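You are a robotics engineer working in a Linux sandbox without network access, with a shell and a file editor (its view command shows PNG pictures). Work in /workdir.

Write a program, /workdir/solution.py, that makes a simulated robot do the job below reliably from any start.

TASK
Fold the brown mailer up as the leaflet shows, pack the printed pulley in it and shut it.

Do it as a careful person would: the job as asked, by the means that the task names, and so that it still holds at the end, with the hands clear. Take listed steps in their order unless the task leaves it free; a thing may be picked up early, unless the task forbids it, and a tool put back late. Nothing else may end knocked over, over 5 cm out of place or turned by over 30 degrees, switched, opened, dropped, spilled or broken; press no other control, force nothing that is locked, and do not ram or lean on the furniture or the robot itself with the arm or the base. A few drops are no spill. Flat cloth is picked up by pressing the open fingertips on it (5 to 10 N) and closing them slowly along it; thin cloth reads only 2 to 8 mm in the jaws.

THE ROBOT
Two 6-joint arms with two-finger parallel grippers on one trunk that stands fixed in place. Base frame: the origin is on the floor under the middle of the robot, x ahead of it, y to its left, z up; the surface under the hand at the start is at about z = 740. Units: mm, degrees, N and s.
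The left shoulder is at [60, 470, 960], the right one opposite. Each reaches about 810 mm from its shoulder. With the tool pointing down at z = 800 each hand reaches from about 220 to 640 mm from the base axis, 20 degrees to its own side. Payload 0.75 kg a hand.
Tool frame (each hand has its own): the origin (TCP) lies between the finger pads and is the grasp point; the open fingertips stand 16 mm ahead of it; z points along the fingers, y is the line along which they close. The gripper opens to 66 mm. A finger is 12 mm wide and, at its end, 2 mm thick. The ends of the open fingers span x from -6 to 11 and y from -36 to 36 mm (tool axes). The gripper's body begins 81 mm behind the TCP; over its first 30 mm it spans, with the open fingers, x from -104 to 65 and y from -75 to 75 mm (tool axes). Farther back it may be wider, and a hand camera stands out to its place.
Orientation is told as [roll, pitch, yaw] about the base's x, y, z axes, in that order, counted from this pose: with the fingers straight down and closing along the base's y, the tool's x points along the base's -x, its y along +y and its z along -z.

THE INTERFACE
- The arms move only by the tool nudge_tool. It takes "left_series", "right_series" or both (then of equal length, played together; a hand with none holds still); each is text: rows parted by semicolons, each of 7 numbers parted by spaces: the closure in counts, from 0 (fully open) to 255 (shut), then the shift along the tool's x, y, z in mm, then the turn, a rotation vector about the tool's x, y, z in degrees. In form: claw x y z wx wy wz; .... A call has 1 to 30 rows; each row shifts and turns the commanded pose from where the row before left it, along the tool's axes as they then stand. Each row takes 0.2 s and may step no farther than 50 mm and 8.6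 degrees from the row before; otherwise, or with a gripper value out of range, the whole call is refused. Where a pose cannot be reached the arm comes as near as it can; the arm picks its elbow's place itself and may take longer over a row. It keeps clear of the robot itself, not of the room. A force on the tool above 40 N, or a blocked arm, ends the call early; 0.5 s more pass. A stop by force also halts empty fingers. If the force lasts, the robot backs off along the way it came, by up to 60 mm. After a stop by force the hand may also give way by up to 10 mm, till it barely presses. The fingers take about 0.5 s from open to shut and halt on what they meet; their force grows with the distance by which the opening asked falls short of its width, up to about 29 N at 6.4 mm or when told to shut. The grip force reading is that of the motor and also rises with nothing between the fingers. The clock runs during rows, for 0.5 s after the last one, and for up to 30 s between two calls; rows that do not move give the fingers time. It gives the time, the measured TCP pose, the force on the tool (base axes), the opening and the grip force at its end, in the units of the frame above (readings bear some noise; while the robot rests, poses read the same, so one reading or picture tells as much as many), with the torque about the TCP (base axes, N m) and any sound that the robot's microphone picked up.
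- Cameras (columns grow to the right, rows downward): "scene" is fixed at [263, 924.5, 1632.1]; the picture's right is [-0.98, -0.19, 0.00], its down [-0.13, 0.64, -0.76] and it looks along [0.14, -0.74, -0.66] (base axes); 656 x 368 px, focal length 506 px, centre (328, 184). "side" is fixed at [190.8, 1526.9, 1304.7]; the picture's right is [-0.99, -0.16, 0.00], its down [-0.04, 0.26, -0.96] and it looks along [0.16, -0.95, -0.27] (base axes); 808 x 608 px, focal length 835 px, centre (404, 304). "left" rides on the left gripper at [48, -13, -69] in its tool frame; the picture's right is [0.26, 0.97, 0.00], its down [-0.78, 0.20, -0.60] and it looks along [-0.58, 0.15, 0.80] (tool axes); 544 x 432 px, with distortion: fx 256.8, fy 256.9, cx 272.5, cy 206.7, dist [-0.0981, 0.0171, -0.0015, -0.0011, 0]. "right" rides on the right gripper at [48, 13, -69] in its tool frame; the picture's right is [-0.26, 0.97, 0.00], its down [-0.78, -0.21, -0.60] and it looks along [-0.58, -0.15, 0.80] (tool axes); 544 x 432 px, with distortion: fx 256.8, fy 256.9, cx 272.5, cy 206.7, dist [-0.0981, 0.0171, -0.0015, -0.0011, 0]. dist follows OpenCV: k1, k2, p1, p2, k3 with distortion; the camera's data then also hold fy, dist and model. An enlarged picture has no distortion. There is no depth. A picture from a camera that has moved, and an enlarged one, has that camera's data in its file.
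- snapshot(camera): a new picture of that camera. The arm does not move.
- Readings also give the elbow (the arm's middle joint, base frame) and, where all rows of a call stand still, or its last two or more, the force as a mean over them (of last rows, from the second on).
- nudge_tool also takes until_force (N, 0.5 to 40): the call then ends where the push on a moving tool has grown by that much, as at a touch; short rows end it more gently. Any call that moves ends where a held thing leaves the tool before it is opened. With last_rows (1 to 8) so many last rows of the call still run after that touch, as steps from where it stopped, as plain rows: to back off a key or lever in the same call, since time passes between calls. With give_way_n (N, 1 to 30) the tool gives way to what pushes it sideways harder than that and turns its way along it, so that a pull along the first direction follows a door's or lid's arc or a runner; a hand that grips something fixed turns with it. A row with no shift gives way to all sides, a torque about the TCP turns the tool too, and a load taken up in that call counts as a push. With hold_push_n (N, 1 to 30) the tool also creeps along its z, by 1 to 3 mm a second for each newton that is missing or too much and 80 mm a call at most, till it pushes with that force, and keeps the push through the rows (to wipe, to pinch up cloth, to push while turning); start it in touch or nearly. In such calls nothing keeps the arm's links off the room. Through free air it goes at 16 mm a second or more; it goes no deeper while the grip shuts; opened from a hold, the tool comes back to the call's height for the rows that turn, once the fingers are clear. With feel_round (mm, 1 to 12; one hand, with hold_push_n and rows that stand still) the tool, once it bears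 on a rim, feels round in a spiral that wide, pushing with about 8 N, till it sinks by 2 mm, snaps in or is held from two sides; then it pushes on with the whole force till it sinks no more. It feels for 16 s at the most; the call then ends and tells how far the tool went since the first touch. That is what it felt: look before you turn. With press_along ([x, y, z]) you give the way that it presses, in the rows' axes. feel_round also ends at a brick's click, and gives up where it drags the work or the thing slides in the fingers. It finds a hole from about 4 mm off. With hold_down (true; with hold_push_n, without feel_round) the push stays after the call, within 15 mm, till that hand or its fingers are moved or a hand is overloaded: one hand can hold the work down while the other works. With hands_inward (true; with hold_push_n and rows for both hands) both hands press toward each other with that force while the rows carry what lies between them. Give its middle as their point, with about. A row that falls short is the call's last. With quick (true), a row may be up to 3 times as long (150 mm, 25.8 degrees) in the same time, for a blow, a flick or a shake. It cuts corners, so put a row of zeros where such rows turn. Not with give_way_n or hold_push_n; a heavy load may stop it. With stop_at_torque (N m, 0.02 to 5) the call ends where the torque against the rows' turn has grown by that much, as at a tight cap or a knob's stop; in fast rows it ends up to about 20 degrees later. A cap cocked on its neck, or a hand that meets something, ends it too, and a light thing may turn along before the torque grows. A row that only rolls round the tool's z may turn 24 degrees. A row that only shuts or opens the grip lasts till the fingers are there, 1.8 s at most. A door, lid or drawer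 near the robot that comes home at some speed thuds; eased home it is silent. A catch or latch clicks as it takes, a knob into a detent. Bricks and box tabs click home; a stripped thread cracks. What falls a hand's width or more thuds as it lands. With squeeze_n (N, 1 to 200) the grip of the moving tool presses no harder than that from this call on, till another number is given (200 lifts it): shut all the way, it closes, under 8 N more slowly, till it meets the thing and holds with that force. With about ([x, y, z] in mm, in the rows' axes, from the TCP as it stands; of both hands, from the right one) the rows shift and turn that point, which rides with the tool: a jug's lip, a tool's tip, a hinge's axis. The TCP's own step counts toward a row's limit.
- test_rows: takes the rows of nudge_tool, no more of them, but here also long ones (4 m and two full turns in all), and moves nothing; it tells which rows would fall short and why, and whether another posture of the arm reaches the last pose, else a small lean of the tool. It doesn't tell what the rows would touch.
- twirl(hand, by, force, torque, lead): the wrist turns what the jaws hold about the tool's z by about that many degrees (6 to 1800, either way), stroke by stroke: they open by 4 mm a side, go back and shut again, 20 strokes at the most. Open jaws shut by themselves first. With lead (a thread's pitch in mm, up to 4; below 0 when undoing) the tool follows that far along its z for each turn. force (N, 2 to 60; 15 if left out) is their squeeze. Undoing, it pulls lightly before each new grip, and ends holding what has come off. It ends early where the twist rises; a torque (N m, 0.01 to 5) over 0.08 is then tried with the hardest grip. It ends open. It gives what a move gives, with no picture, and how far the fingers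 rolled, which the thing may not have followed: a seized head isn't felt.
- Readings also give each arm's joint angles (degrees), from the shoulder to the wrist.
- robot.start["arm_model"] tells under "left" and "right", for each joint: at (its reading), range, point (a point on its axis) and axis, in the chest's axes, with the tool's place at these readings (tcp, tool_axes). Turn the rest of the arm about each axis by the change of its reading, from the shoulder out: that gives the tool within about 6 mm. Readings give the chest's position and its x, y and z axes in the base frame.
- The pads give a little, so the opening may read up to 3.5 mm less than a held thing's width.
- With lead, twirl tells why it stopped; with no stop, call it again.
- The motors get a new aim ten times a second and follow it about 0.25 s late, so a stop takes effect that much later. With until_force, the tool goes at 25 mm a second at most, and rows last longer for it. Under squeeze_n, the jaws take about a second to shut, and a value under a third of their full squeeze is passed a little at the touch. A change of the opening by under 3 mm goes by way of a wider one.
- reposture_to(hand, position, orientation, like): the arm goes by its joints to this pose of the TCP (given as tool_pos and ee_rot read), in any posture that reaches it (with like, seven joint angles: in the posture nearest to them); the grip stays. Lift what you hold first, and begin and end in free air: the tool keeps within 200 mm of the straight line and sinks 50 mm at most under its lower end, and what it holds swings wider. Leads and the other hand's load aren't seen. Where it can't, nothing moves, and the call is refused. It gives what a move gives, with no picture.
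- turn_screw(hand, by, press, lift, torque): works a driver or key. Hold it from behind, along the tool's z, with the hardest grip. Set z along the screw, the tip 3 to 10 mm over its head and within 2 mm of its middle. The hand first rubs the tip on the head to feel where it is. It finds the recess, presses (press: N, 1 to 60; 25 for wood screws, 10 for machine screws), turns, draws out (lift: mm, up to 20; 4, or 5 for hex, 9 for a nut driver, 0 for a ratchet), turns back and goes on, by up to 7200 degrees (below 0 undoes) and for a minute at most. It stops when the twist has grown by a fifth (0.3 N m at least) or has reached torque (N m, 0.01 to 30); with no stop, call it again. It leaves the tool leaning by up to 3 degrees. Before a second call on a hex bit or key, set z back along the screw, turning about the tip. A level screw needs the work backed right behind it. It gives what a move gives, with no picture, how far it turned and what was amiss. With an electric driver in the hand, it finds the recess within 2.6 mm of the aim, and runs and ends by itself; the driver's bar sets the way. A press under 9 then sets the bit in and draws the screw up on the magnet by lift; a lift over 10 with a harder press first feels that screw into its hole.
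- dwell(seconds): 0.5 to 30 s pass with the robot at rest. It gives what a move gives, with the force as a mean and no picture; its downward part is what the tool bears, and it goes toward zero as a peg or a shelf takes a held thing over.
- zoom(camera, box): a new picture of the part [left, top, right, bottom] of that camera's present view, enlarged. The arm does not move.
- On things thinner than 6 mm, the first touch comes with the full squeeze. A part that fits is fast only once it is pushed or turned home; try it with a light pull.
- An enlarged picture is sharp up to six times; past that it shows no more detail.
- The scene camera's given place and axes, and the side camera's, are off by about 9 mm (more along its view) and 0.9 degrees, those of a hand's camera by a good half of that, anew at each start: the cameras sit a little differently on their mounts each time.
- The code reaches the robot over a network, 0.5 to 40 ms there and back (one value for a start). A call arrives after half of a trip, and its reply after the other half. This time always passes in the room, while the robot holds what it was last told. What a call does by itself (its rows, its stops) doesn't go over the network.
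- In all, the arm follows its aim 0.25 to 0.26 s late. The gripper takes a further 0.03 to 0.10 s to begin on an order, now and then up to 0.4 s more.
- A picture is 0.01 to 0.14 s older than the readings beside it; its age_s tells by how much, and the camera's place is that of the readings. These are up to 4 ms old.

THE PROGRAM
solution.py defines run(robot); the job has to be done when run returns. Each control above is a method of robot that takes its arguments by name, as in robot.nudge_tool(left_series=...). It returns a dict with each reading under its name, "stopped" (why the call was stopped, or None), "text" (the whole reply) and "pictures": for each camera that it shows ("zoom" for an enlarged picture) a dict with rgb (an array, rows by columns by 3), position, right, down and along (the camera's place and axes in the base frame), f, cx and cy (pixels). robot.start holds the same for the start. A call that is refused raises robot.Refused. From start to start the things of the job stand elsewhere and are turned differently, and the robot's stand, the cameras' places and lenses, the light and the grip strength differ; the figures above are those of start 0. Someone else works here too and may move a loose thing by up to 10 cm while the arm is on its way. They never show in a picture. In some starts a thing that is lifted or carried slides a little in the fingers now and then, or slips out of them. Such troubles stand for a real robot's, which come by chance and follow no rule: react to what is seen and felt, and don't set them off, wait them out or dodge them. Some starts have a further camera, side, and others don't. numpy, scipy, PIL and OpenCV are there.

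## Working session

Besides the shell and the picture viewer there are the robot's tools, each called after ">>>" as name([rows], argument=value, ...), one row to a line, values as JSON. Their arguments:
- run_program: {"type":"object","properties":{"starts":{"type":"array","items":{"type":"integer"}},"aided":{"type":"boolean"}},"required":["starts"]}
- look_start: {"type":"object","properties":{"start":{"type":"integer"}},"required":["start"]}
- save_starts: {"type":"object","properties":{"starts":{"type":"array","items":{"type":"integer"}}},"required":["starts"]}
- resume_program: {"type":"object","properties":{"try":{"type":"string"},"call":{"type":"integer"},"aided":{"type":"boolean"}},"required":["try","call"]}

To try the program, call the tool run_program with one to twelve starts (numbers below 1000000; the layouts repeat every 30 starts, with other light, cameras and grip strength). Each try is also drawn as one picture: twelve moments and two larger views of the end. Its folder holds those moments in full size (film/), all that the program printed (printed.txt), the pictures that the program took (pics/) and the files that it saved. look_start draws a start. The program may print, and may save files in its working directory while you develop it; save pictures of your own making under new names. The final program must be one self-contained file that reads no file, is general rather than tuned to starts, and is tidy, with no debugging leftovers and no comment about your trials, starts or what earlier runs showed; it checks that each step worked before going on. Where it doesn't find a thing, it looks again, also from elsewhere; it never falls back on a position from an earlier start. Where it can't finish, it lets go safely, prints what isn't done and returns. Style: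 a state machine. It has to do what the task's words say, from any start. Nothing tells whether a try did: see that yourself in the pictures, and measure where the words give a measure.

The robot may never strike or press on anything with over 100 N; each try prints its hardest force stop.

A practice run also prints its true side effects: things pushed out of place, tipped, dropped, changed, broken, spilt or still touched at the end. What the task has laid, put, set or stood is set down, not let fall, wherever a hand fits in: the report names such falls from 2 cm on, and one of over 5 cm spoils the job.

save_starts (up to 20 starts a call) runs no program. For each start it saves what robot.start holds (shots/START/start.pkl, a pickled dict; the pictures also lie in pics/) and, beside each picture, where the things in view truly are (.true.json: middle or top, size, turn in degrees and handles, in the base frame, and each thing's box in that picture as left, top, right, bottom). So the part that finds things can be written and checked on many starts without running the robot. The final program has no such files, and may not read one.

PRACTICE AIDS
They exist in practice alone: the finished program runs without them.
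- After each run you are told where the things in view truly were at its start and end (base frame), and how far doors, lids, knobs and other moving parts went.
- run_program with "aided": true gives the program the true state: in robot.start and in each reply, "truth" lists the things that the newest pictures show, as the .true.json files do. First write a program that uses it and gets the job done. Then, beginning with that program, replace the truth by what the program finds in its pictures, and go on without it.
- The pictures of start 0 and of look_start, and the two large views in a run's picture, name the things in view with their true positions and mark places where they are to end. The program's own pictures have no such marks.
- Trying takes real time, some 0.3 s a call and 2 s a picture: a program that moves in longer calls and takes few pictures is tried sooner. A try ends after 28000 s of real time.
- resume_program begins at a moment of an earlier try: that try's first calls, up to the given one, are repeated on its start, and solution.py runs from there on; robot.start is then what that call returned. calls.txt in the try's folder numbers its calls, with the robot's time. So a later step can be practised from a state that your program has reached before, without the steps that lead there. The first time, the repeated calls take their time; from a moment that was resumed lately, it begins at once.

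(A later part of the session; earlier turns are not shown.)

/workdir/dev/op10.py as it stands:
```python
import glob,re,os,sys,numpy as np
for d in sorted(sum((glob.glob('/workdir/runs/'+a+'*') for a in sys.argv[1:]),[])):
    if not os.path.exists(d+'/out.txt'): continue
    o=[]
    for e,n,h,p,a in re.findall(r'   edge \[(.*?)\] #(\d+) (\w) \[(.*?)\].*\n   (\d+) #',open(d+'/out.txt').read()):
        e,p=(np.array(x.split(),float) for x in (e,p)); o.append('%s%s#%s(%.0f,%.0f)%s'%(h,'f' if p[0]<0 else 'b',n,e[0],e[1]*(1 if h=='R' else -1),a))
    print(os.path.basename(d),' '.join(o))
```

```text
truly, parts that move: brown mailer back wall turns from 90 (shut) to 0 (open) degrees: -0 at the start, -0 to 91.5 on the way, 91.4 at the end; brown mailer right back ear turns from 90 (shut) to 0 (open) degrees: 0 at the start, -34 to 142.4 on the way, 89.5 at the end; brown mailer lid turns from 90 (shut) to 0 (open) degrees: -0 at the start, -0.6 to 91.1 on the way, 91 at the end; brown mailer right lid wing turns from 90 (shut) to 0 (open) degrees: 0 at the start, -10.1 to 153.6 on the way, 91.4 at the end; brown mailer right outer wall turns from 90 (shut) to 0 (open) degrees: -0 at the start, -0.1 to 90.5 on the way, 89.5 at the end; brown mailer right wall top turns from 90 (shut) to 0 (open) degrees: 0 at the start, -1 to 98 on the way, 92.8 at the end; brown mailer tuck flap turns from 90 (shut) to 0 (open) degrees: -0 at the start, -16 to 127.3 on the way, 88.5 at the end; brown mailer left back ear turns from 90 (shut) to 0 (open) degrees: 0 at the start, -34.6 to 142.1 on the way, 89.5 at the end

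start 600017: the program ran to its end; ended at 1006 s after 481 calls; force stops 0; side effects: none; picture: runs/087_start600017/film.png
truly, at the start (base frame, mm): brown mailer middle [356.0, -59.0, 741.0], turned -103.0 degrees; printed pulley middle [495.0, 294.0, 756.0], turned 131.0 degrees; brown mailer inside top [360.0, -60.0, 743.0], turned -103.0 degrees; brown mailer left front ear middle [304.0, 64.0, 741.0], turned to -0.0 degrees (shut 90.0, open 0.0); brown mailer left inner wall middle [396.0, 110.0, 741.0], turned to 0.0 degrees (shut 90.0, open 0.0); brown mailer front wall middle [278.0, -41.0, 741.0], turned to 0.0 degrees (shut 90.0, open 0.0); brown mailer left wall top middle [389.0, 82.0, 741.0], turned to 0.0 degrees (shut 90.0, open 0.0); brown mailer right front ear middle [254.0, -147.0, 741.0], turned to -0.0 degrees (shut 90.0, open 0.0); brown mailer left outer wall middle [382.0, 53.0, 741.0], turned to -0.0 degrees (shut 90.0, open 0.0); brown mailer right outer wall middle [330.0, -171.0, 741.0], turned to -0.0 degrees (shut 90.0, open 0.0); brown mailer right wall top middle [323.0, -200.0, 741.0], turned to 0.0 degrees (shut 90.0, open 0.0); brown mailer back wall middle [435.0, -78.0, 741.0], turned to -0.0 degrees (shut 90.0, open 0.0); brown mailer right inner wall middle [316.0, -229.0, 741.0], turned to 0.0 degrees (shut 90.0, open 0.0); brown mailer left back ear middle [458.0, 28.0, 741.0], turned to 0.0 degrees (shut 90.0, open 0.0); brown mailer right back ear middle [408.0, -183.0, 741.0], turned to 0.0 degrees (shut 90.0, open 0.0); order tray middle [495.0, 294.0, 745.0], turned 131.0 degrees
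truly, at the end (base frame, mm): brown mailer middle [383.0, -27.0, 741.0], turned -97.0 degrees; printed pulley middle [392.0, -31.0, 755.0], turned 41.0 degrees; brown mailer inside top [387.0, -27.0, 743.0], turned -97.0 degrees; brown mailer left wall top middle [394.0, 58.0, 795.0], turned to 87.1 degrees (shut 90.0, open 0.0); brown mailer right wall top middle [372.0, -111.0, 794.0], turned to 91.1 degrees (shut 90.0, open 0.0); brown mailer left front ear middle [363.0, 62.0, 767.0], turned to 89.5 degrees (shut 90.0, open 0.0); brown mailer right front ear middle [341.0, -107.0, 767.0], turned to 89.5 degrees (shut 90.0, open 0.0); brown mailer left lid wing middle [393.0, 48.0, 773.0], turned to 94.6 degrees (shut 90.0, open 0.0); brown mailer left outer wall middle [394.0, 61.0, 768.0], turned to 89.5 degrees (shut 90.0, open 0.0); brown mailer right outer wall middle [371.0, -114.0, 768.0], turned to 89.5 degrees (shut 90.0, open 0.0); brown mailer right lid wing middle [373.0, -102.0, 773.0], turned to 92.0 degrees (shut 90.0, open 0.0); brown mailer left inner wall middle [393.0, 54.0, 769.0], turned to 92.1 degrees (shut 90.0, open 0.0); brown mailer right inner wall middle [372.0, -107.0, 768.0], turned to 88.2 degrees (shut 90.0, open 0.0); brown mailer right back ear middle [401.0, -115.0, 766.0], turned to 89.5 degrees (shut 90.0, open 0.0); brown mailer left back ear middle [424.0, 54.0, 766.0], turned to 89.5 degrees (shut 90.0, open 0.0); brown mailer lid middle [383.0, -27.0, 792.0], turned to 91.0 degrees (shut 90.0, open 0.0)
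truly, parts that move: brown mailer left front ear turns from 90 (shut) to 0 (open) degrees: -0 at the start, -17.2 to 149.4 on the way, 89.5 at the end; brown mailer left inner wall turns from 90 (shut) to 0 (open) degrees: 0 at the start, 0 to 110.8 on the way, 92.1 at the end; brown mailer front wall turns from 90 (shut) to 0 (open) degrees: 0 at the start, 0 to 141.6 on the way, 88.9 at the end; brown mailer left wall top turns from 90 (shut) to 0 (open) degrees: 0 at the start, -1 to 92.2 on the way, 87.1 at the end; brown mailer right front ear turns from 90 (shut) to 0 (open) degrees: -0 at the start, -14.4 to 148 on the way, 89.5 at the end; brown mailer left outer wall turns from 90 (shut) to 0 (open) degrees: -0 at the start, -1.7 to 90.5 on the way, 89.5 at the end; brown mailer right outer wall turns from 90 (shut) to 0 (open) degrees: -0 at the start, -0.1 to 90.5 on the way, 89.5 at the end; brown mailer right wall top turns from 90 (shut) to 0 (open) degrees: 0 at the start, -1 to 96.3 on the way, 91.1 at the end

start 900019: the program ran to its end; ended at 1035 s after 498 calls; force stops 0; side effects: none; picture: runs/087_start900019/film.png
truly, at the start (base frame, mm): brown mailer middle [362.0, -54.0, 741.0], turned -87.0 degrees; printed pulley middle [619.0, 280.0, 756.0], turned -22.0 degrees; brown mailer inside top [366.0, -54.0, 743.0], turned -87.0 degrees; brown mailer left inner wall middle [354.0, 120.0, 741.0], turned to 0.0 degrees (shut 90.0, open 0.0); brown mailer left wall top middle [355.0, 91.0, 741.0], turned to 0.0 degrees (shut 90.0, open 0.0); brown mailer right front ear middle [288.0, -166.0, 741.0], turned to -0.0 degrees (shut 90.0, open 0.0); brown mailer right outer wall middle [368.0, -169.0, 741.0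], turned to -0.0 degrees (shut 90.0, open 0.0); brown mailer left outer wall middle [357.0, 61.0, 741.0], turned to -0.0 degrees (shut 90.0, open 0.0); brown mailer right wall top middle [369.0, -199.0, 741.0], turned to 0.0 degrees (shut 90.0, open 0.0); brown mailer front wall middle [282.0, -58.0, 741.0], turned to 0.0 degrees (shut 90.0, open 0.0); brown mailer left back ear middle [436.0, 58.0, 741.0], turned to 0.0 degrees (shut 90.0, open 0.0); brown mailer right inner wall middle [370.0, -228.0, 741.0], turned to 0.0 degrees (shut 90.0, open 0.0); brown mailer right back ear middle [446.0, -159.0, 741.0], turned to 0.0 degrees (shut 90.0, open 0.0); brown mailer left front ear middle [278.0, 51.0, 741.0], turned to -0.0 degrees (shut 90.0, open 0.0); brown mailer back wall middle [443.0, -50.0, 741.0], turned to -0.0 degrees (shut 90.0, open 0.0); brown mailer left lid wing middle [518.0, 50.0, 741.0], turned to 0.0 degrees (shut 90.0, open 0.0)
truly, at the end (base frame, mm): brown mailer middle [369.0, -8.0, 741.0], turned -94.0 degrees; printed pulley middle [371.0, -9.0, 755.0], turned 38.0 degrees; brown mailer inside top [373.0, -8.0, 743.0], turned -94.0 degrees; brown mailer left wall top middle [376.0, 77.0, 795.0], turned to 88.2 degrees (shut 90.0, open 0.0); brown mailer right wall top middle [363.0, -93.0, 794.0], turned to 92.8 degrees (shut 90.0, open 0.0); brown mailer left front ear middle [345.0, 79.0, 767.0], turned to 89.5 degrees (shut 90.0, open 0.0); brown mailer left lid wing middle [375.0, 68.0, 773.0], turned to 92.0 degrees (shut 90.0, open 0.0); brown mailer left outer wall middle [376.0, 80.0, 768.0], turned to 89.5 degrees (shut 90.0, open 0.0); brown mailer left inner wall middle [375.0, 73.0, 769.0], turned to 91.0 degrees (shut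 90.0, open 0.0); brown mailer right front ear middle [332.0, -90.0, 767.0], turned to 89.5 degrees (shut 90.0, open 0.0); brown mailer right outer wall middle [363.0, -96.0, 768.0], turned to 89.5 degrees (shut 90.0, open 0.0); brown mailer right lid wing middle [364.0, -84.0, 773.0], turned to 92.5 degrees (shut 90.0, open 0.0); brown mailer right inner wall middle [363.0, -89.0, 768.0], turned to 86.5 degrees (shut 90.0, open 0.0); brown mailer left back ear middle [405.0, 75.0, 766.0], turned to 89.5 degrees (shut 90.0, open 0.0); brown mailer right back ear middle [393.0, -95.0, 766.0], turned to 89.5 degrees (shut 90.0, open 0.0); brown mailer lid middle [370.0, -8.0, 792.0], turned to 91.0 degrees (shut 90.0, open 0.0)
truly, parts that move: brown mailer left inner wall turns from 90 (shut) to 0 (open) degrees: 0 at the start, 0 to 110.3 on the way, 91 at the end; brown mailer left wall top turns from 90 (shut) to 0 (open) degrees: 0 at the start, -1 to 98.2 on the way, 88.2 at the end; brown mailer right front ear turns from 90 (shut) to 0 (open) degrees: -0 at the start, -16.8 to 148.5 on the way, 89.5 at the end; brown mailer right outer wall turns from 90 (shut) to 0 (open) degrees: -0 at the start, -0.1 to 90.5 on the way, 89.5 at the end; brown mailer left outer wall turns from 90 (shut) to 0 (open) degrees: -0 at the start, -1.7 to 90.5 on the way, 89.5 at the end; brown mailer right wall top turns from 90 (shut) to 0 (open) degrees: 0 at the start, -1.2 to 98.4 on the way, 92.8 at the end; brown mailer front wall turns from 90 (shut) to 0 (open) degrees: 0 at the start, 0 to 142.2 on the way, 88.9 at the end; brown mailer left back ear turns from 90 (shut) to 0 (open) degrees: 0 at the start, -29.6 to 144.4 on the way, 89.5 at the end
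```

```bash
cd /workdir/dev; python3 op10.py 087; for d in ../runs/087*; do echo $d $(grep -c STEP $d/out.txt) $(grep STEP $d/out.txt | sort | uniq -d | tr '\n' ';'); grep -h "Trouble\|STOP\|FAIL\|Not done" $d/out.txt | cut -c1-100; done
```

```text
087_start120009 Lf#57(-4,1)40 Lb#111(-2,3)57
087_start210 Lf#67(-2,1)42 Lb#122(-2,1)56
087_start240011 Lf#58(-2,0)49 Lb#110(-0,1)57
087_start30004 Lf#78(-1,0)53 Lb#130(-4,1)45
087_start3002 Lf#56(-2,1)47 Lb#112(-3,2)47
087_start480014 Lf#58(1,1)57 Lb#112(-2,1)42
087_start600017 Lf#57(-2,2)50 Lb#110(-2,2)58
087_start60005 Lf#56(-3,2)50 Lb#112(-3,4)60
087_start900019 Lf#56(-3,2)50 Lb#109(-3,2)49
087_start90008 Lf#78(-4,2)56 Lb#132(-0,1)47
../runs/087_start120009 17
STOP stopped in row 6 (left hand): the held thing left the tool; 
../runs/087_start210 18 STEP move the mailer within reach;
STOP stopped in row 6 (left hand): the held thing left the tool; 
../runs/087_start240011 17
STOP stopped in row 6 (left hand): the held thing left the tool; 
STOP stopped in row 4 (right hand): the held thing left the tool;
../runs/087_start30004 19 STEP move the mailer within reach;
../runs/087_start3002 17
STOP stopped in row 6 (left hand): the held thing left the tool; 
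../runs/087_start480014 17
STOP stopped in row 6 (left hand): the held thing left the tool; 
STOP stopped in row 6 (right hand): the held thing left the tool;
../runs/087_start600017 17
STOP stopped in row 5 (left hand): the held thing left the tool; 
STOP stopped in row 6 (right hand): the held thing left the tool;
../runs/087_start60005 17
STOP stopped in row 6 (left hand): the held thing left the tool; 
STOP stopped in row 4 (right hand): the held thing left the tool;
../runs/087_start900019 17
STOP stopped in row 4 (left hand): the held thing left the tool; 
STOP stopped in row 6 (right hand): the held thing left the tool;
../runs/087_start90008 19 STEP move the mailer within reach;
STOP stopped in row 6 (right hand): the held thing left the tool;
```

```bash
cd /workdir/dev; python3 fin.py /workdir/solution.py; wc /workdir/solution.py; diff /workdir/solution.py old/v63/final.py && echo same; sed -n 1,420p /workdir/solution.py
```

```text
unused top set()
unused attrs set()
unused methods set()
1682 lines
 1682 10438 82900 /workdir/solution.py
same
"""Folds the roll-end mailer as its leaflet shows, packs the pulley in it and shuts it.

The job is a state machine (class Job):

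    begin -> survey -> plan -> choose -> act -> look -> choose -> ... -> end
    trouble in any state -> recover -> begin        too many troubles -> give_up

choose picks the first step that the pictures do not show as done, so a step that failed is done again.
Units are mm, degrees and N.
"""

import re
from collections import Counter
from contextlib import suppress

import cv2
import numpy as np
from scipy.ndimage import map_coordinates
from scipy.optimize import least_squares
from scipy.spatial.transform import Rotation


# ---------------------------------------------------------------- geometry helpers

HANDS = ("left", "right")
SIDE = {"left": 1, "right": -1}
OTHER = {"left": "right", "right": "left"}
TABLE_Z = 740.0
UP = np.array([0.0, 0.0, 1.0])
TOOL_DOWN = np.diag([-1.0, 1.0, -1.0])


def vec(*values):
    return np.array(values, float)


def unit(v):
    return np.asarray(v, float) / np.linalg.norm(v)


def cosd(a):
    return np.cos(np.radians(a))


def sind(a):
    return np.sin(np.radians(a))


def cross(a, b):
    return a[..., [1, 2, 0]] * b[..., [2, 0, 1]] - a[..., [2, 0, 1]] * b[..., [1, 2, 0]]


def turn(rotvec):
    """Rotation matrix of a rotation vector in degrees."""
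    w = np.radians(np.asarray(rotvec, float))
    angle = np.sqrt(w @ w)
    if angle < 1e-12:
        return np.eye(3)
    x, y, z = w / angle
    k = np.array([[0, -z, y], [z, 0, -x], [-y, x, 0]])
    return np.eye(3) + np.sin(angle) * k + (1 - np.cos(angle)) * k @ k


def turned(matrices, vectors):
    return (matrices @ vectors[..., None])[..., 0]


def turn_of(matrix):
    return np.degrees(Rotation.from_matrix(matrix).as_rotvec())


def nearest_rotation(matrix):
    return Rotation.from_matrix(matrix).as_matrix()


def tool_axes(z, x=None, y=None):
    """Tool orientation with the fingers along z and its x (or y) as near as can be to the given one."""
    z = unit(z)
    if x is None:
        x = cross(np.asarray(y, float), z)
    x = np.asarray(x, float)
    x = unit(x - z * (x @ z))
    return np.column_stack([x, cross(z, x), z])


# ---------------------------------------------------------------- arms

TIP = vec(4.0, 0.0, 15.5)                       # middle of the fingertips, tool frame
WRIST_TO_TIP = vec(4.0, 0.0, 215.5)
REACH = 585.0                                   # from the shoulder to the wrist, with a margin
JOINTS = [0, 1, 3, 4, 5, 6]                     # the third reading is no real joint
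STIFFNESS = vec(43, 265, 227, 78, 37, 10.4)     # N m per radian
FRICTION_LAG = vec(0.30, 0.60, 0.50, 0.15, 0.17, 0.35)   # degrees
SAG = vec(0, 0.125, 0.125, 0.6, 0.8, 0)         # degrees per N m of the arm's own weight
LINK_MASS = vec(0.8, 0.8, 0.3, 0.4, 0.7)
# Spread of the unknowns: joint zeros, shift and tilt of the arm's foot, flex under its weight.
ERROR_SPREAD = vec(1, 1, 1, 3, 3, 4, 4, 4, 2, 0.4, 0.4, 0.1, 0.001, 0.08, 0.15, 0.4, 0.4, 0.001)


def claw_for(opening):
    return int(round(np.clip(255 * (1 - opening / 66), 0, 255)))


class Arm:
    """One arm: kinematics, the errors of its readings, and what it was last told."""

    def __init__(self, name, start):
        model = start["arm_model"][name]
        chest = vec(0, 0, round(start["chest position"][2]))
        self.name = name
        self.zero = np.array(model["at"])[JOINTS]
        self.limits = np.array(model["range"])[JOINTS]
        self.points = np.array(model["point"])[JOINTS] + chest
        self.axes = np.array([unit(a) for a in np.array(model["axis"])[JOINTS]])
        self.tool = nearest_rotation(np.array(model["tool_axes"]).T)
        self.tip = np.array(model["tcp"]) + chest + self.tool @ TIP
        self.shoulder = self.points[1]
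        self.errors = np.zeros(len(ERROR_SPREAD))
        self.mount, self.mount_share = None, 0
        self.q = self.zero.copy()
        self.read(start)
        self.claw = claw_for(self.opening)
        self.adopt_reading()
        self.trim = np.zeros(6)

    def chain(self, q):
        """Fingertip, tool axes, joint places and joint axes at these joint angles."""
        rot, shift, points, axes = np.eye(3), np.zeros(3), [], []
        for point, axis, angle in zip(self.points, self.axes, q - self.zero):
            points.append(rot @ point + shift)
            axes.append(rot @ axis)
            rot = rot @ turn(axis * angle)
            shift = points[-1] - rot @ point
        return rot @ self.tip + shift, rot @ self.tool, np.array(points), np.array(axes)

    @staticmethod
    def weight_torque(tip, rot, points, axes):
        centres = np.vstack([(points[1:5] + points[2:6]) / 2, tip - rot @ vec(14, 0, 115)])
        carried = np.triu(np.ones((6, 5)), -1) * LINK_MASS
        lever = carried @ centres - carried.sum(1)[:, None] * points
        return 9.81e-3 * (cross(lever, -UP) * axes).sum(1)

    def true_pose(self, q, errors=None):
        """Where fingertip and tool really are when the joints read q."""
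        e = self.errors if errors is None else errors
        tip, rot = self.chain(q + e[:6] + e[12:] * self.weight_torque(*self.chain(q)))[:2]
        tilt = turn(e[9:12])
        return self.shoulder + tilt @ (tip - self.shoulder) + e[6:9], tilt @ rot

    def learn(self, errors):
        self.errors = errors
        self.aim = self.true_pose(self.aim_q)

    def camera_pose(self, q, errors=None):
        tip, rot = self.true_pose(q, errors)
        return tip + rot @ (self.mount[0] - TIP), rot @ self.mount[1]

    def solve(self, tip, rot, q, pose_of=None):
        """Joint readings near q that give this pose, and how far short they fall (mm)."""
        pose_of = pose_of or self.true_pose
        for _ in range(40):
            at, axes_at = pose_of(q)[:2]
            miss = np.r_[tip - at, 200 * np.radians(turn_of(rot @ axes_at.T))]
            if np.linalg.norm(miss) < 0.03:
                break
            at, _, points, axes = self.chain(q)
            jac = np.r_[cross(axes, at - points).T, 200 * axes.T]
            step = np.degrees(np.linalg.solve(jac.T @ jac + 20 * np.eye(6), jac.T @ miss))
            q = np.clip(q + step * min(1, 15 / np.abs(step).max()), *self.limits.T)
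        return q, np.linalg.norm(miss)

    def stretch(self, tip, rot):
        """How far the arm has to reach; below the shoulder it does not get as far."""
        wrist = tip - rot @ WRIST_TO_TIP - self.shoulder
        return np.linalg.norm(wrist) + 0.25 * max(-wrist[2], 0)

    def within_reach(self, tip, rot):
        """These tool axes, leaned toward the shoulder as far as the arm needs to reach tip."""
        for _ in range(80):
            if self.stretch(tip, rot) < REACH:
                break
            rot = turn(unit(cross(rot[:, 2], tip - self.shoulder))) @ rot
        return rot

    def way_round(self, start, goal):
        """Poses on the straight line between two poses, the wrist turning within its limits."""
        q0 = self.solve(start.tip, self.within_reach(start.tip, start.rot), self.aim_q)[0]
        rot = self.within_reach(goal.tip, goal.rot)
        found = [self.solve(goal.tip, rot, np.r_[q0[:3], 0, 60, roll]) for roll in (-110, 0, 110)]
        q1 = min(found, key=lambda f: f[1] + (f[0][4] < 0))[0]
        count = int(np.abs(q1 - q0)[3:].max() // 30) + 1
        return [Pose(start.tip + (goal.tip - start.tip) * f, self.true_pose(q0 + (q1 - q0) * f)[1], goal.opening)
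                for f in np.arange(1, count) / count] + [goal]

    def read(self, reply):
        n = self.name
        self.read_rot = Rotation.from_euler("xyz", reply[n + "_ee_rot"], degrees=True).as_matrix() @ TOOL_DOWN
        self.read_tcp = np.array(reply[n + "_tool_pos"], float)
        self.q = np.array(reply[n + "_joint angles"], float)[JOINTS]
        self.opening = reply[n + "_opening"]

    def adopt_reading(self):
        """After a stop the robot takes the measured pose as its command."""
        at, axes_at = self.chain(self.q - SAG * self.weight_torque(*self.chain(self.q)))[:2]
        self.command = (at - axes_at @ TIP, axes_at)
        self.aim_q = self.q.copy()
        self.aim = self.true_pose(self.q)
        self.slack = np.zeros(6)
        self.push = np.zeros(3)

    @property
    def pose(self):
        return self.true_pose(self.q)

    @property
    def felt(self):
        """The force that the fingertip exerts, from how far the soft joints lag behind their aim."""
        at, _, points, axes = self.chain(self.q)
        levers = cross(axes, at - points)
        give = levers.T @ (levers / STIFFNESS[:, None]) / 1000 + 0.5 * np.eye(3)
        return self.push + np.linalg.solve(give, self.aim[0] - self.pose[0])

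    def row_to(self, tip, rot, claw, push):
        """The row that brings the fingertip to this pose, pushing with this force (N)."""
        q, _ = self.solve(tip, rot, self.aim_q)
        self.slack = np.clip(self.slack + (q - self.aim_q) / 0.08, -1, 1)
        at, axes_at, points, axes = self.chain(q)
        torque = cross(axes, at - points) @ push / 1000
        lead = (FRICTION_LAG * self.slack - SAG * self.weight_torque(at, axes_at, points, axes)
                + np.degrees(torque / STIFFNESS) + self.trim)
        at, axes_at = self.chain(np.clip(q + lead, *(self.limits + vec(0.5, -0.5)).T))[:2]
        tcp = at - axes_at @ TIP
        last_tcp, last_rot = self.command
        step = np.round(np.r_[last_rot.T @ (tcp - last_tcp), turn_of(last_rot.T @ axes_at)], 3)
        step[3:] *= min(1, 8.55 / (np.linalg.norm(step[3:]) + 1e-9))
        self.command = (tcp, last_rot @ turn(step[3:]))
        self.aim, self.aim_q, self.claw, self.push = (tip, rot), q, claw, push
        return "%d " % claw + " ".join("%.3f" % s for s in step)


class Trouble(Exception):
    """A step did not go as planned."""


class Pose:
    """Aim for a hand: fingertip, tool axes, opening (mm) and push (N); None keeps what it was."""

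    def __init__(self, tip=None, rot=None, opening=None, push=None):
        self.tip, self.rot, self.opening, self.push = tip, rot, opening, push


class Body:
    """Moves both hands through fingertip poses in the room's true coordinates."""

    def __init__(self, robot):
        self.robot = robot
        self.arms = {h: Arm(h, robot.start) for h in HANDS}
        self.reply, self.clicks = robot.start, 0

    def take(self, reply):
        self.reply = reply
        self.clicks += str(reply.get("heard")).count("click")
        for arm in self.arms.values():
            arm.read(reply)

    def reposture(self, hand, tcp, rot, **options):
        """Takes a hand by its joints to this pose, as the robot itself reads it."""
        angles = Rotation.from_matrix(rot @ TOOL_DOWN).as_euler("xyz", degrees=True)
        self.take(self.robot.reposture_to(hand=hand, position=tcp.tolist(), orientation=angles.tolist(), **options))
        arm = self.arms[hand]
        arm.adopt_reading()
        if not self.reply["stopped"]:
            arm.command = (tcp, rot)

    def anchor(self):
        """A stop leaves the commanded poses only roughly known, so they are set anew where the hands are."""
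        for hand, arm in self.arms.items():
            arm.adopt_reading()
            with suppress(self.robot.Refused):
                self.reposture(hand, *arm.command, like=self.reply[hand + "_joint angles"])

    def move(self, ways, step=25.0, rest=0, **options):
        """Plays each hand's poses, leg by leg together."""
        ways = {h: w if isinstance(w, list) else [w] for h, w in ways.items()}
        rows = {h: [] for h in ways}
        last = {h: (*self.arms[h].aim, self.arms[h].claw, self.arms[h].push) for h in ways}
        for leg in range(max(map(len, ways.values()))):
            goal, count = {}, 1
            for h, way in ways.items():
                p = way[leg] if leg < len(way) else Pose()
                wanted = (p.tip, p.rot, None if p.opening is None else claw_for(p.opening), p.push)
                tip, rot, claw, push = (old if new is None else new for old, new in zip(last[h], wanted))
                goal[h] = (tip, self.arms[h].within_reach(tip, rot), claw, push)
                count = max(count, np.linalg.norm(goal[h][0] - last[h][0]) / step,
                            np.linalg.norm(turn_of(last[h][1].T @ goal[h][1])) / 7.5,
                            np.linalg.norm(goal[h][3] - last[h][3]) / 6)
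            count = int(np.ceil(count))
            for h in ways:
                (tip0, rot0, _, push0), (tip1, rot1, claw, push1) = last[h], goal[h]
                swing = turn_of(rot0.T @ rot1)
                rows[h] += [(tip0 + (tip1 - tip0) * f, rot0 @ turn(swing * f), claw, push0 + (push1 - push0) * f)
                            for f in np.arange(1, count + 1) / count]
            last = goal
        self.play({h: r + r[-1:] * rest for h, r in rows.items()}, options)

    def play(self, rows, options):
        """Sends the rows. A jolt on a hand that only bears down is no reason to give up."""
        count = max(map(len, rows.values()))
        bearing = {h: rows.get(h, [(*arm.aim, arm.claw, arm.push)] * count)
                   for h, arm in self.arms.items() if arm.push[2] < -10}
        first = jolts = 0
        while first < count:
            series = {h + "_series": "; ".join(self.arms[h].row_to(*row) for row in r[first:first + 30])
                      for h, r in rows.items()}
            self.take(self.robot.nudge_tool(**series, **options))
            stop, short = self.reply["stopped"], [key for key in self.reply if "out of reach" in key]
            if short and not stop:
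                raise Trouble(short[0])
            if not stop:
                first += 30
                continue
            self.anchor()
            where, jolts = re.search(r"row (\d+) \((\w+) hand", stop), jolts + 1
            harmless = where and (self.arms[where[2]].opening > 1 if "left the tool" in stop else where[2] in bearing)
            if not harmless or jolts > 2:
                raise Trouble(stop)
            first, rows = min(first + int(where[1]), count) - 1, {**rows, **bearing}
            if any(np.linalg.norm(r[first][0] - self.arms[h].pose[0]) > 30 for h, r in rows.items()):
                raise Trouble(stop)
            rows = {h: [(*r[first][:3], r[first][3] * f) for f in (0.25, 0.5, 0.75)] + r[first:]
                    for h, r in rows.items()}
            first, count, bearing = 0, count - first + 3, {h: rows[h] for h in bearing}

    def lower(self, hand, z):
        """Lowers the hand till it bears on something, to this height at most."""
        with suppress(Trouble):
            self.move({hand: Pose(vec(*self.arms[hand].aim[0][:2], z))}, 4, until_force=8)

    def settle(self, hand, tolerance=0.7):
        """In free air, trims the command till the fingertip rests on its aim."""
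        arm = self.arms[hand]
        for _ in range(4):
            if np.linalg.norm(arm.aim[0] - arm.pose[0]) < tolerance:
                break
            miss = arm.aim_q - arm.q
            overshot = miss * arm.slack < 0
            arm.trim = np.clip(arm.trim + np.clip(miss, -0.3, 0.3) * np.where(overshot, 0.3, 0.8), -0.6, 0.6)
            arm.slack = np.where(np.abs(miss) > 0.07, np.sign(miss), arm.slack)
            self.move({hand: Pose()})


# ---------------------------------------------------------------- the mailer

# The blank's own frame: origin under the middle of its floor, u toward the lid, v to the left.
MID = 1.5                                       # half the card's thickness; the creases lie there


def mirrored(half):
    return half + [(u, -v) for u, v in half[::-1] if v]


def blank_panels():
    """For each panel: its parent, a point of its crease, the way it runs from there, its outline."""
    panels = {
        "floor": ("table", (54.2, 0), (-1, 0), mirrored([(-54, 88.4), (54.2, 88.4)])),
        "front": ("floor", (-54, 0), (-1, 0),
                  mirrored([(-97, 0), (-98, 4.5), (-101, 8.3), (-107, 10.3), (-107, 85), (-54, 85)])),
        "back": ("floor", (54.2, 0), (1, 0), mirrored([(54.2, 85), (107.1, 85)])),
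        "lid": ("back", (107.1, 0), (1, 0), mirrored([(107.1, 77.3), (211.6, 77.3)])),
        "flap": ("lid", (211.6, 0), (1, 0),
                 mirrored([(211.6, 72.5), (238, 72.3), (247, 70), (254, 64.5), (258, 58), (259, 50)]))}
    ear = [(105, 85), (103.5, 112), (90.5, 136), (62, 136), (58.3, 132), (56.5, 85)]
    for hand, s in SIDE.items():
        for name, parent, crease, outline in (
                ("front ear", "front", 85, [(-u, v) for u, v in ear]),
                ("back ear", "back", 85, ear[::-1]),
                ("outer", "floor", 88.4, [(-55.5, 88.4), (-55.5, 141.3), (55.5, 141.3), (55.5, 88.4)]),
                ("top", hand + " outer", 141.3, [(-51, 141.3), (-50.5, 148), (50.5, 148), (51, 141.3)]),
                ("inner", hand + " top", 148, [(-50.5, 148), (-48.5, 200), (48.5, 200), (50.5, 148)]),
                ("wing", "lid", 77.3,
                 [(110, 77.3), (114.8, 91), (123, 101), (134, 110), (155, 121.5), (191, 121.5), (205, 77.3)])):
            panels[hand + " " + name] = (parent, (0, s * crease), (0, s), [(u, s * v) for u, v in outline][::s])
    return panels


PANELS = blank_panels()
NAMES = list(PANELS)
CORNERS = [np.array([(u, v, MID) for u, v in PANELS[name][3]]) for name in NAMES]
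MAP_CORNER = vec(-120, -215)


def panel_map():
    """The number of the panel on each square millimetre of the flat blank, or -1."""
    numbers = np.full((390, 430), -1, np.int16)
    for number, name in enumerate(NAMES):
        corners = (np.array(PANELS[name][3]) - MAP_CORNER)[:, ::-1]
        cv2.fillPoly(numbers, [np.round(corners * 8).astype(np.int32)], number, shift=3)
    return numbers


PANEL_MAP = panel_map()


def panel_at(points):
    cells = np.clip(points[..., :2] - MAP_CORNER + 0.5, 0, vec(*PANEL_MAP.shape) - 1).astype(int)
    return PANEL_MAP[cells[..., 0], cells[..., 1]]


def panel_edges():
    """Points along the panels' edges: panel number, place on the flat blank, the way out of the panel."""
    rows = []
    for number, corners in enumerate(CORNERS):
        sense = np.sign(cross(corners, np.roll(corners, -1, 0))[:, 2].sum())
        for a, b in zip(corners, np.roll(corners, -1, 0)):
            count = int(np.linalg.norm(b - a) / 4.5)
            for point in a + (b - a) * (np.arange(count)[:, None] + 0.5) / max(count, 1):
                on_tab = abs(point[1]) > 199 and 15 < abs(point[0]) < 42
                if not on_tab:
                    rows.append((number, point, sense * cross(unit(b - a), UP)))
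    return [np.array(column) for column in zip(*rows)]
```

>>> run_program(starts=[20,21,22,23,24,25,26,27,28,29], aided=false)

```text
start 20: the program ran to its end; ended at 971 s after 481 calls; force stops 0; side effects: none; picture: runs/088_start20/film.png
truly, at the start (base frame, mm): brown mailer middle [357.0, -19.0, 741.0], turned -117.0 degrees; printed pulley middle [414.0, 328.0, 756.0], turned -119.0 degrees; brown mailer inside top [361.0, -21.0, 743.0], turned -117.0 degrees; brown mailer right outer wall middle [305.0, -122.0, 741.0], turned to -0.0 degrees (shut 90.0, open 0.0); brown mailer right back ear middle [379.0, -152.0, 741.0], turned to 0.0 degrees (shut 90.0, open 0.0); brown mailer right wall top middle [292.0, -148.0, 741.0], turned to 0.0 degrees (shut 90.0, open 0.0); brown mailer right inner wall middle [278.0, -174.0, 741.0], turned to 0.0 degrees (shut 90.0, open 0.0); brown mailer back wall middle [429.0, -56.0, 741.0], turned to -0.0 degrees (shut 90.0, open 0.0); brown mailer right front ear middle [238.0, -80.0, 741.0], turned to -0.0 degrees (shut 90.0, open 0.0); brown mailer front wall middle [286.0, 17.0, 741.0], turned to 0.0 degrees (shut 90.0, open 0.0); order tray middle [414.0, 328.0, 745.0], turned -119.0 degrees; brown mailer right lid wing middle [457.0, -178.0, 741.0], turned to 0.0 degrees (shut 90.0, open 0.0); brown mailer lid middle [499.0, -91.0, 741.0], turned to -0.0 degrees (shut 90.0, open 0.0); brown mailer left inner wall middle [436.0, 136.0, 741.0], turned to 0.0 degrees (shut 90.0, open 0.0); brown mailer left front ear middle [336.0, 113.0, 741.0], turned to -0.0 degrees (shut 90.0, open 0.0); brown mailer left outer wall middle [409.0, 83.0, 741.0], turned to -0.0 degrees (shut 90.0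, open 0.0)
truly, at the end (base frame, mm): brown mailer middle [371.0, -25.0, 741.0], turned -95.0 degrees; printed pulley middle [378.0, -28.0, 755.0], turned 151.0 degrees; brown mailer inside top [375.0, -25.0, 743.0], turned -95.0 degrees; brown mailer left wall top middle [378.0, 60.0, 795.0], turned to 84.8 degrees (shut 90.0, open 0.0); brown mailer right wall top middle [364.0, -110.0, 794.0], turned to 93.8 degrees (shut 90.0, open 0.0); brown mailer left front ear middle [348.0, 63.0, 767.0], turned to 89.5 degrees (shut 90.0, open 0.0); brown mailer right front ear middle [333.0, -107.0, 767.0], turned to 89.5 degrees (shut 90.0, open 0.0); brown mailer right lid wing middle [364.0, -101.0, 773.0], turned to 91.8 degrees (shut 90.0, open 0.0); brown mailer left outer wall middle [379.0, 63.0, 768.0], turned to 89.5 degrees (shut 90.0, open 0.0); brown mailer right outer wall middle [363.0, -113.0, 768.0], turned to 89.5 degrees (shut 90.0, open 0.0); brown mailer left lid wing middle [378.0, 51.0, 773.0], turned to 93.2 degrees (shut 90.0, open 0.0); brown mailer left inner wall middle [378.0, 56.0, 769.0], turned to 94.4 degrees (shut 90.0, open 0.0); brown mailer right inner wall middle [364.0, -106.0, 768.0], turned to 85.4 degrees (shut 90.0, open 0.0); brown mailer right back ear middle [393.0, -112.0, 766.0], turned to 89.5 degrees (shut 90.0, open 0.0); brown mailer left back ear middle [408.0, 57.0, 766.0], turned to 89.5 degrees (shut 90.0, open 0.0); brown mailer lid middle [371.0, -25.0, 792.0], turned to 91.0 degrees (shut 90.0, open 0.0)
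truly, parts that move: brown mailer right outer wall turns from 90 (shut) to 0 (open) degrees: -0 at the start, -0.2 to 90.5 on the way, 89.5 at the end; brown mailer right back ear turns from 90 (shut) to 0 (open) degrees: 0 at the start, -6.5 to 142.2 on the way, 89.5 at the end; brown mailer right wall top turns from 90 (shut) to 0 (open) degrees: 0 at the start, -1 to 94.9 on the way, 93.8 at the end; brown mailer right inner wall turns from 90 (shut) to 0 (open) degrees: 0 at the start, 0 to 110.3 on the way, 85.4 at the end; brown mailer back wall turns from 90 (shut) to 0 (open) degrees: -0 at the start, -0 to 91.5 on the way, 91.4 at the end; brown mailer right front ear turns from 90 (shut) to 0 (open) degrees: -0 at the start, -22.9 to 150.8 on the way, 89.5 at the end; brown mailer front wall turns from 90 (shut) to 0 (open) degrees: 0 at the start, 0 to 144.4 on the way, 88.9 at the end; brown mailer right lid wing turns from 90 (shut) to 0 (open) degrees: 0 at the start, -6.8 to 154 on the way, 91.8 at the end
The mailer is folded and shut, with the pulley in it.

start 21: the program ran to its end; ended at 975 s after 480 calls; force stops 0; side effects: none; picture: runs/088_start21/film.png
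truly, at the start (base frame, mm): brown mailer middle [364.0, 36.0, 741.0], turned -126.0 degrees; printed pulley middle [525.0, 319.0, 756.0], turned 116.0 degrees; brown mailer inside top [367.0, 34.0, 743.0], turned -126.0 degrees; brown mailer right outer wall middle [297.0, -57.0, 741.0], turned to -0.0 degrees (shut 90.0, open 0.0); brown mailer right back ear middle [365.0, -98.0, 741.0], turned to 0.0 degrees (shut 90.0, open 0.0); brown mailer right wall top middle [280.0, -81.0, 741.0], turned to 0.0 degrees (shut 90.0, open 0.0); brown mailer back wall middle [430.0, -11.0, 741.0], turned to -0.0 degrees (shut 90.0, open 0.0); brown mailer right inner wall middle [263.0, -105.0, 741.0], turned to 0.0 degrees (shut 90.0, open 0.0); brown mailer right front ear middle [237.0, -6.0, 741.0], turned to -0.0 degrees (shut 90.0, open 0.0); brown mailer front wall middle [299.0, 83.0, 741.0], turned to 0.0 degrees (shut 90.0, open 0.0); brown mailer right lid wing middle [438.0, -136.0, 741.0], turned to 0.0 degrees (shut 90.0, open 0.0); brown mailer lid middle [494.0, -57.0, 741.0], turned to -0.0 degrees (shut 90.0, open 0.0); brown mailer left back ear middle [492.0, 78.0, 741.0], turned to 0.0 degrees (shut 90.0, open 0.0); brown mailer left outer wall middle [431.0, 130.0, 741.0], turned to -0.0 degrees (shut 90.0, open 0.0); brown mailer left front ear middle [363.0, 170.0, 741.0], turned to -0.0 degrees (shut 90.0, open 0.0); brown mailer left lid wing middle [551.0, 21.0, 741.0], turned to 0.0 degrees (shut 90.0, open 0.0)
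truly, at the end (base frame, mm): brown mailer middle [362.0, -1.0, 741.0], turned -97.0 degrees; printed pulley middle [371.0, -4.0, 755.0], turned 28.0 degrees; brown mailer inside top [366.0, -1.0, 743.0], turned -97.0 degrees; brown mailer left wall top middle [372.0, 84.0, 795.0], turned to 87.5 degrees (shut 90.0, open 0.0); brown mailer right wall top middle [352.0, -86.0, 794.0], turned to 92.9 degrees (shut 90.0, open 0.0); brown mailer left front ear middle [341.0, 87.0, 767.0], turned to 89.5 degrees (shut 90.0, open 0.0); brown mailer left lid wing middle [371.0, 75.0, 773.0], turned to 91.5 degrees (shut 90.0, open 0.0); brown mailer left outer wall middle [372.0, 87.0, 768.0], turned to 89.5 degrees (shut 90.0, open 0.0); brown mailer left inner wall middle [372.0, 80.0, 769.0], turned to 91.7 degrees (shut 90.0, open 0.0); brown mailer left back ear middle [402.0, 80.0, 766.0], turned to 89.5 degrees (shut 90.0, open 0.0); brown mailer right front ear middle [322.0, -82.0, 767.0], turned to 89.5 degrees (shut 90.0, open 0.0); brown mailer right outer wall middle [352.0, -89.0, 768.0], turned to 89.5 degrees (shut 90.0, open 0.0); brown mailer right lid wing middle [353.0, -77.0, 773.0], turned to 92.3 degrees (shut 90.0, open 0.0); brown mailer lid middle [362.0, -1.0, 792.0], turned to 91.0 degrees (shut 90.0, open 0.0); brown mailer right inner wall middle [353.0, -82.0, 768.0], turned to 86.3 degrees (shut 90.0, open 0.0); brown mailer right back ear middle [382.0, -89.0, 766.0], turned to 89.5 degrees (shut 90.0, open 0.0)
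truly, parts that move: brown mailer right outer wall turns from 90 (shut) to 0 (open) degrees: -0 at the start, -0.1 to 90.5 on the way, 89.5 at the end; brown mailer right back ear turns from 90 (shut) to 0 (open) degrees: 0 at the start, -27.9 to 144.4 on the way, 89.5 at the end; brown mailer right wall top turns from 90 (shut) to 0 (open) degrees: 0 at the start, -1.2 to 97.8 on the way, 92.9 at the end; brown mailer back wall turns from 90 (shut) to 0 (open) degrees: -0 at the start, -0 to 91.5 on the way, 91.4 at the end; brown mailer right inner wall turns from 90 (shut) to 0 (open) degrees: 0 at the start, 0 to 109.4 on the way, 86.3 at the end; brown mailer right front ear turns from 90 (shut) to 0 (open) degrees: -0 at the start, -27.2 to 150.5 on the way, 89.5 at the end; brown mailer front wall turns from 90 (shut) to 0 (open) degrees: 0 at the start, 0 to 146 on the way, 88.9 at the end; brown mailer right lid wing turns from 90 (shut) to 0 (open) degrees: 0 at the start, -10.6 to 154.9 on the way, 92.3 at the end
The mailer is folded and shut, with the pulley in it.

start 22: the program ran to its end; ended at 992 s after 497 calls; force stops 0; side effects: none; picture: runs/088_start22/film.png
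truly, at the start (base frame, mm): brown mailer middle [347.0, 40.0, 741.0], turned -71.0 degrees; printed pulley middle [471.0, 317.0, 756.0], turned 126.0 degrees; brown mailer inside top [351.0, 41.0, 743.0], turned -71.0 degrees; brown mailer front wall middle [271.0, 14.0, 741.0], turned to -0.0 degrees (shut 90.0, open 0.0); brown mailer right outer wall middle [384.0, -69.0, 741.0], turned to -0.0 degrees (shut 90.0, open 0.0); brown mailer right front ear middle [307.0, -88.0, 741.0], turned to -0.0 degrees (shut 90.0, open 0.0); brown mailer back wall middle [423.0, 66.0, 741.0], turned to -0.0 degrees (shut 90.0, open 0.0); brown mailer right wall top middle [394.0, -97.0, 741.0], turned to 0.0 degrees (shut 90.0, open 0.0); brown mailer right back ear middle [457.0, -37.0, 741.0], turned to 0.0 degrees (shut 90.0, open 0.0); brown mailer right inner wall middle [403.0, -125.0, 741.0], turned to 0.0 degrees (shut 90.0, open 0.0); order tray middle [471.0, 317.0, 745.0], turned 126.0 degrees; brown mailer left outer wall middle [310.0, 149.0, 741.0], turned to 0.0 degrees (shut 90.0, open 0.0); brown mailer left front ear middle [237.0, 117.0, 741.0], turned to -0.0 degrees (shut 90.0, open 0.0); brown mailer left back ear middle [387.0, 168.0, 741.0], turned to 0.0 degrees (shut 90.0, open 0.0); brown mailer lid middle [498.0, 91.0, 741.0], turned to -0.0 degrees (shut 90.0, open 0.0); brown mailer left wall top middle [300.0, 177.0, 741.0], turned to 0.0 degrees (shut 90.0, open 0.0)
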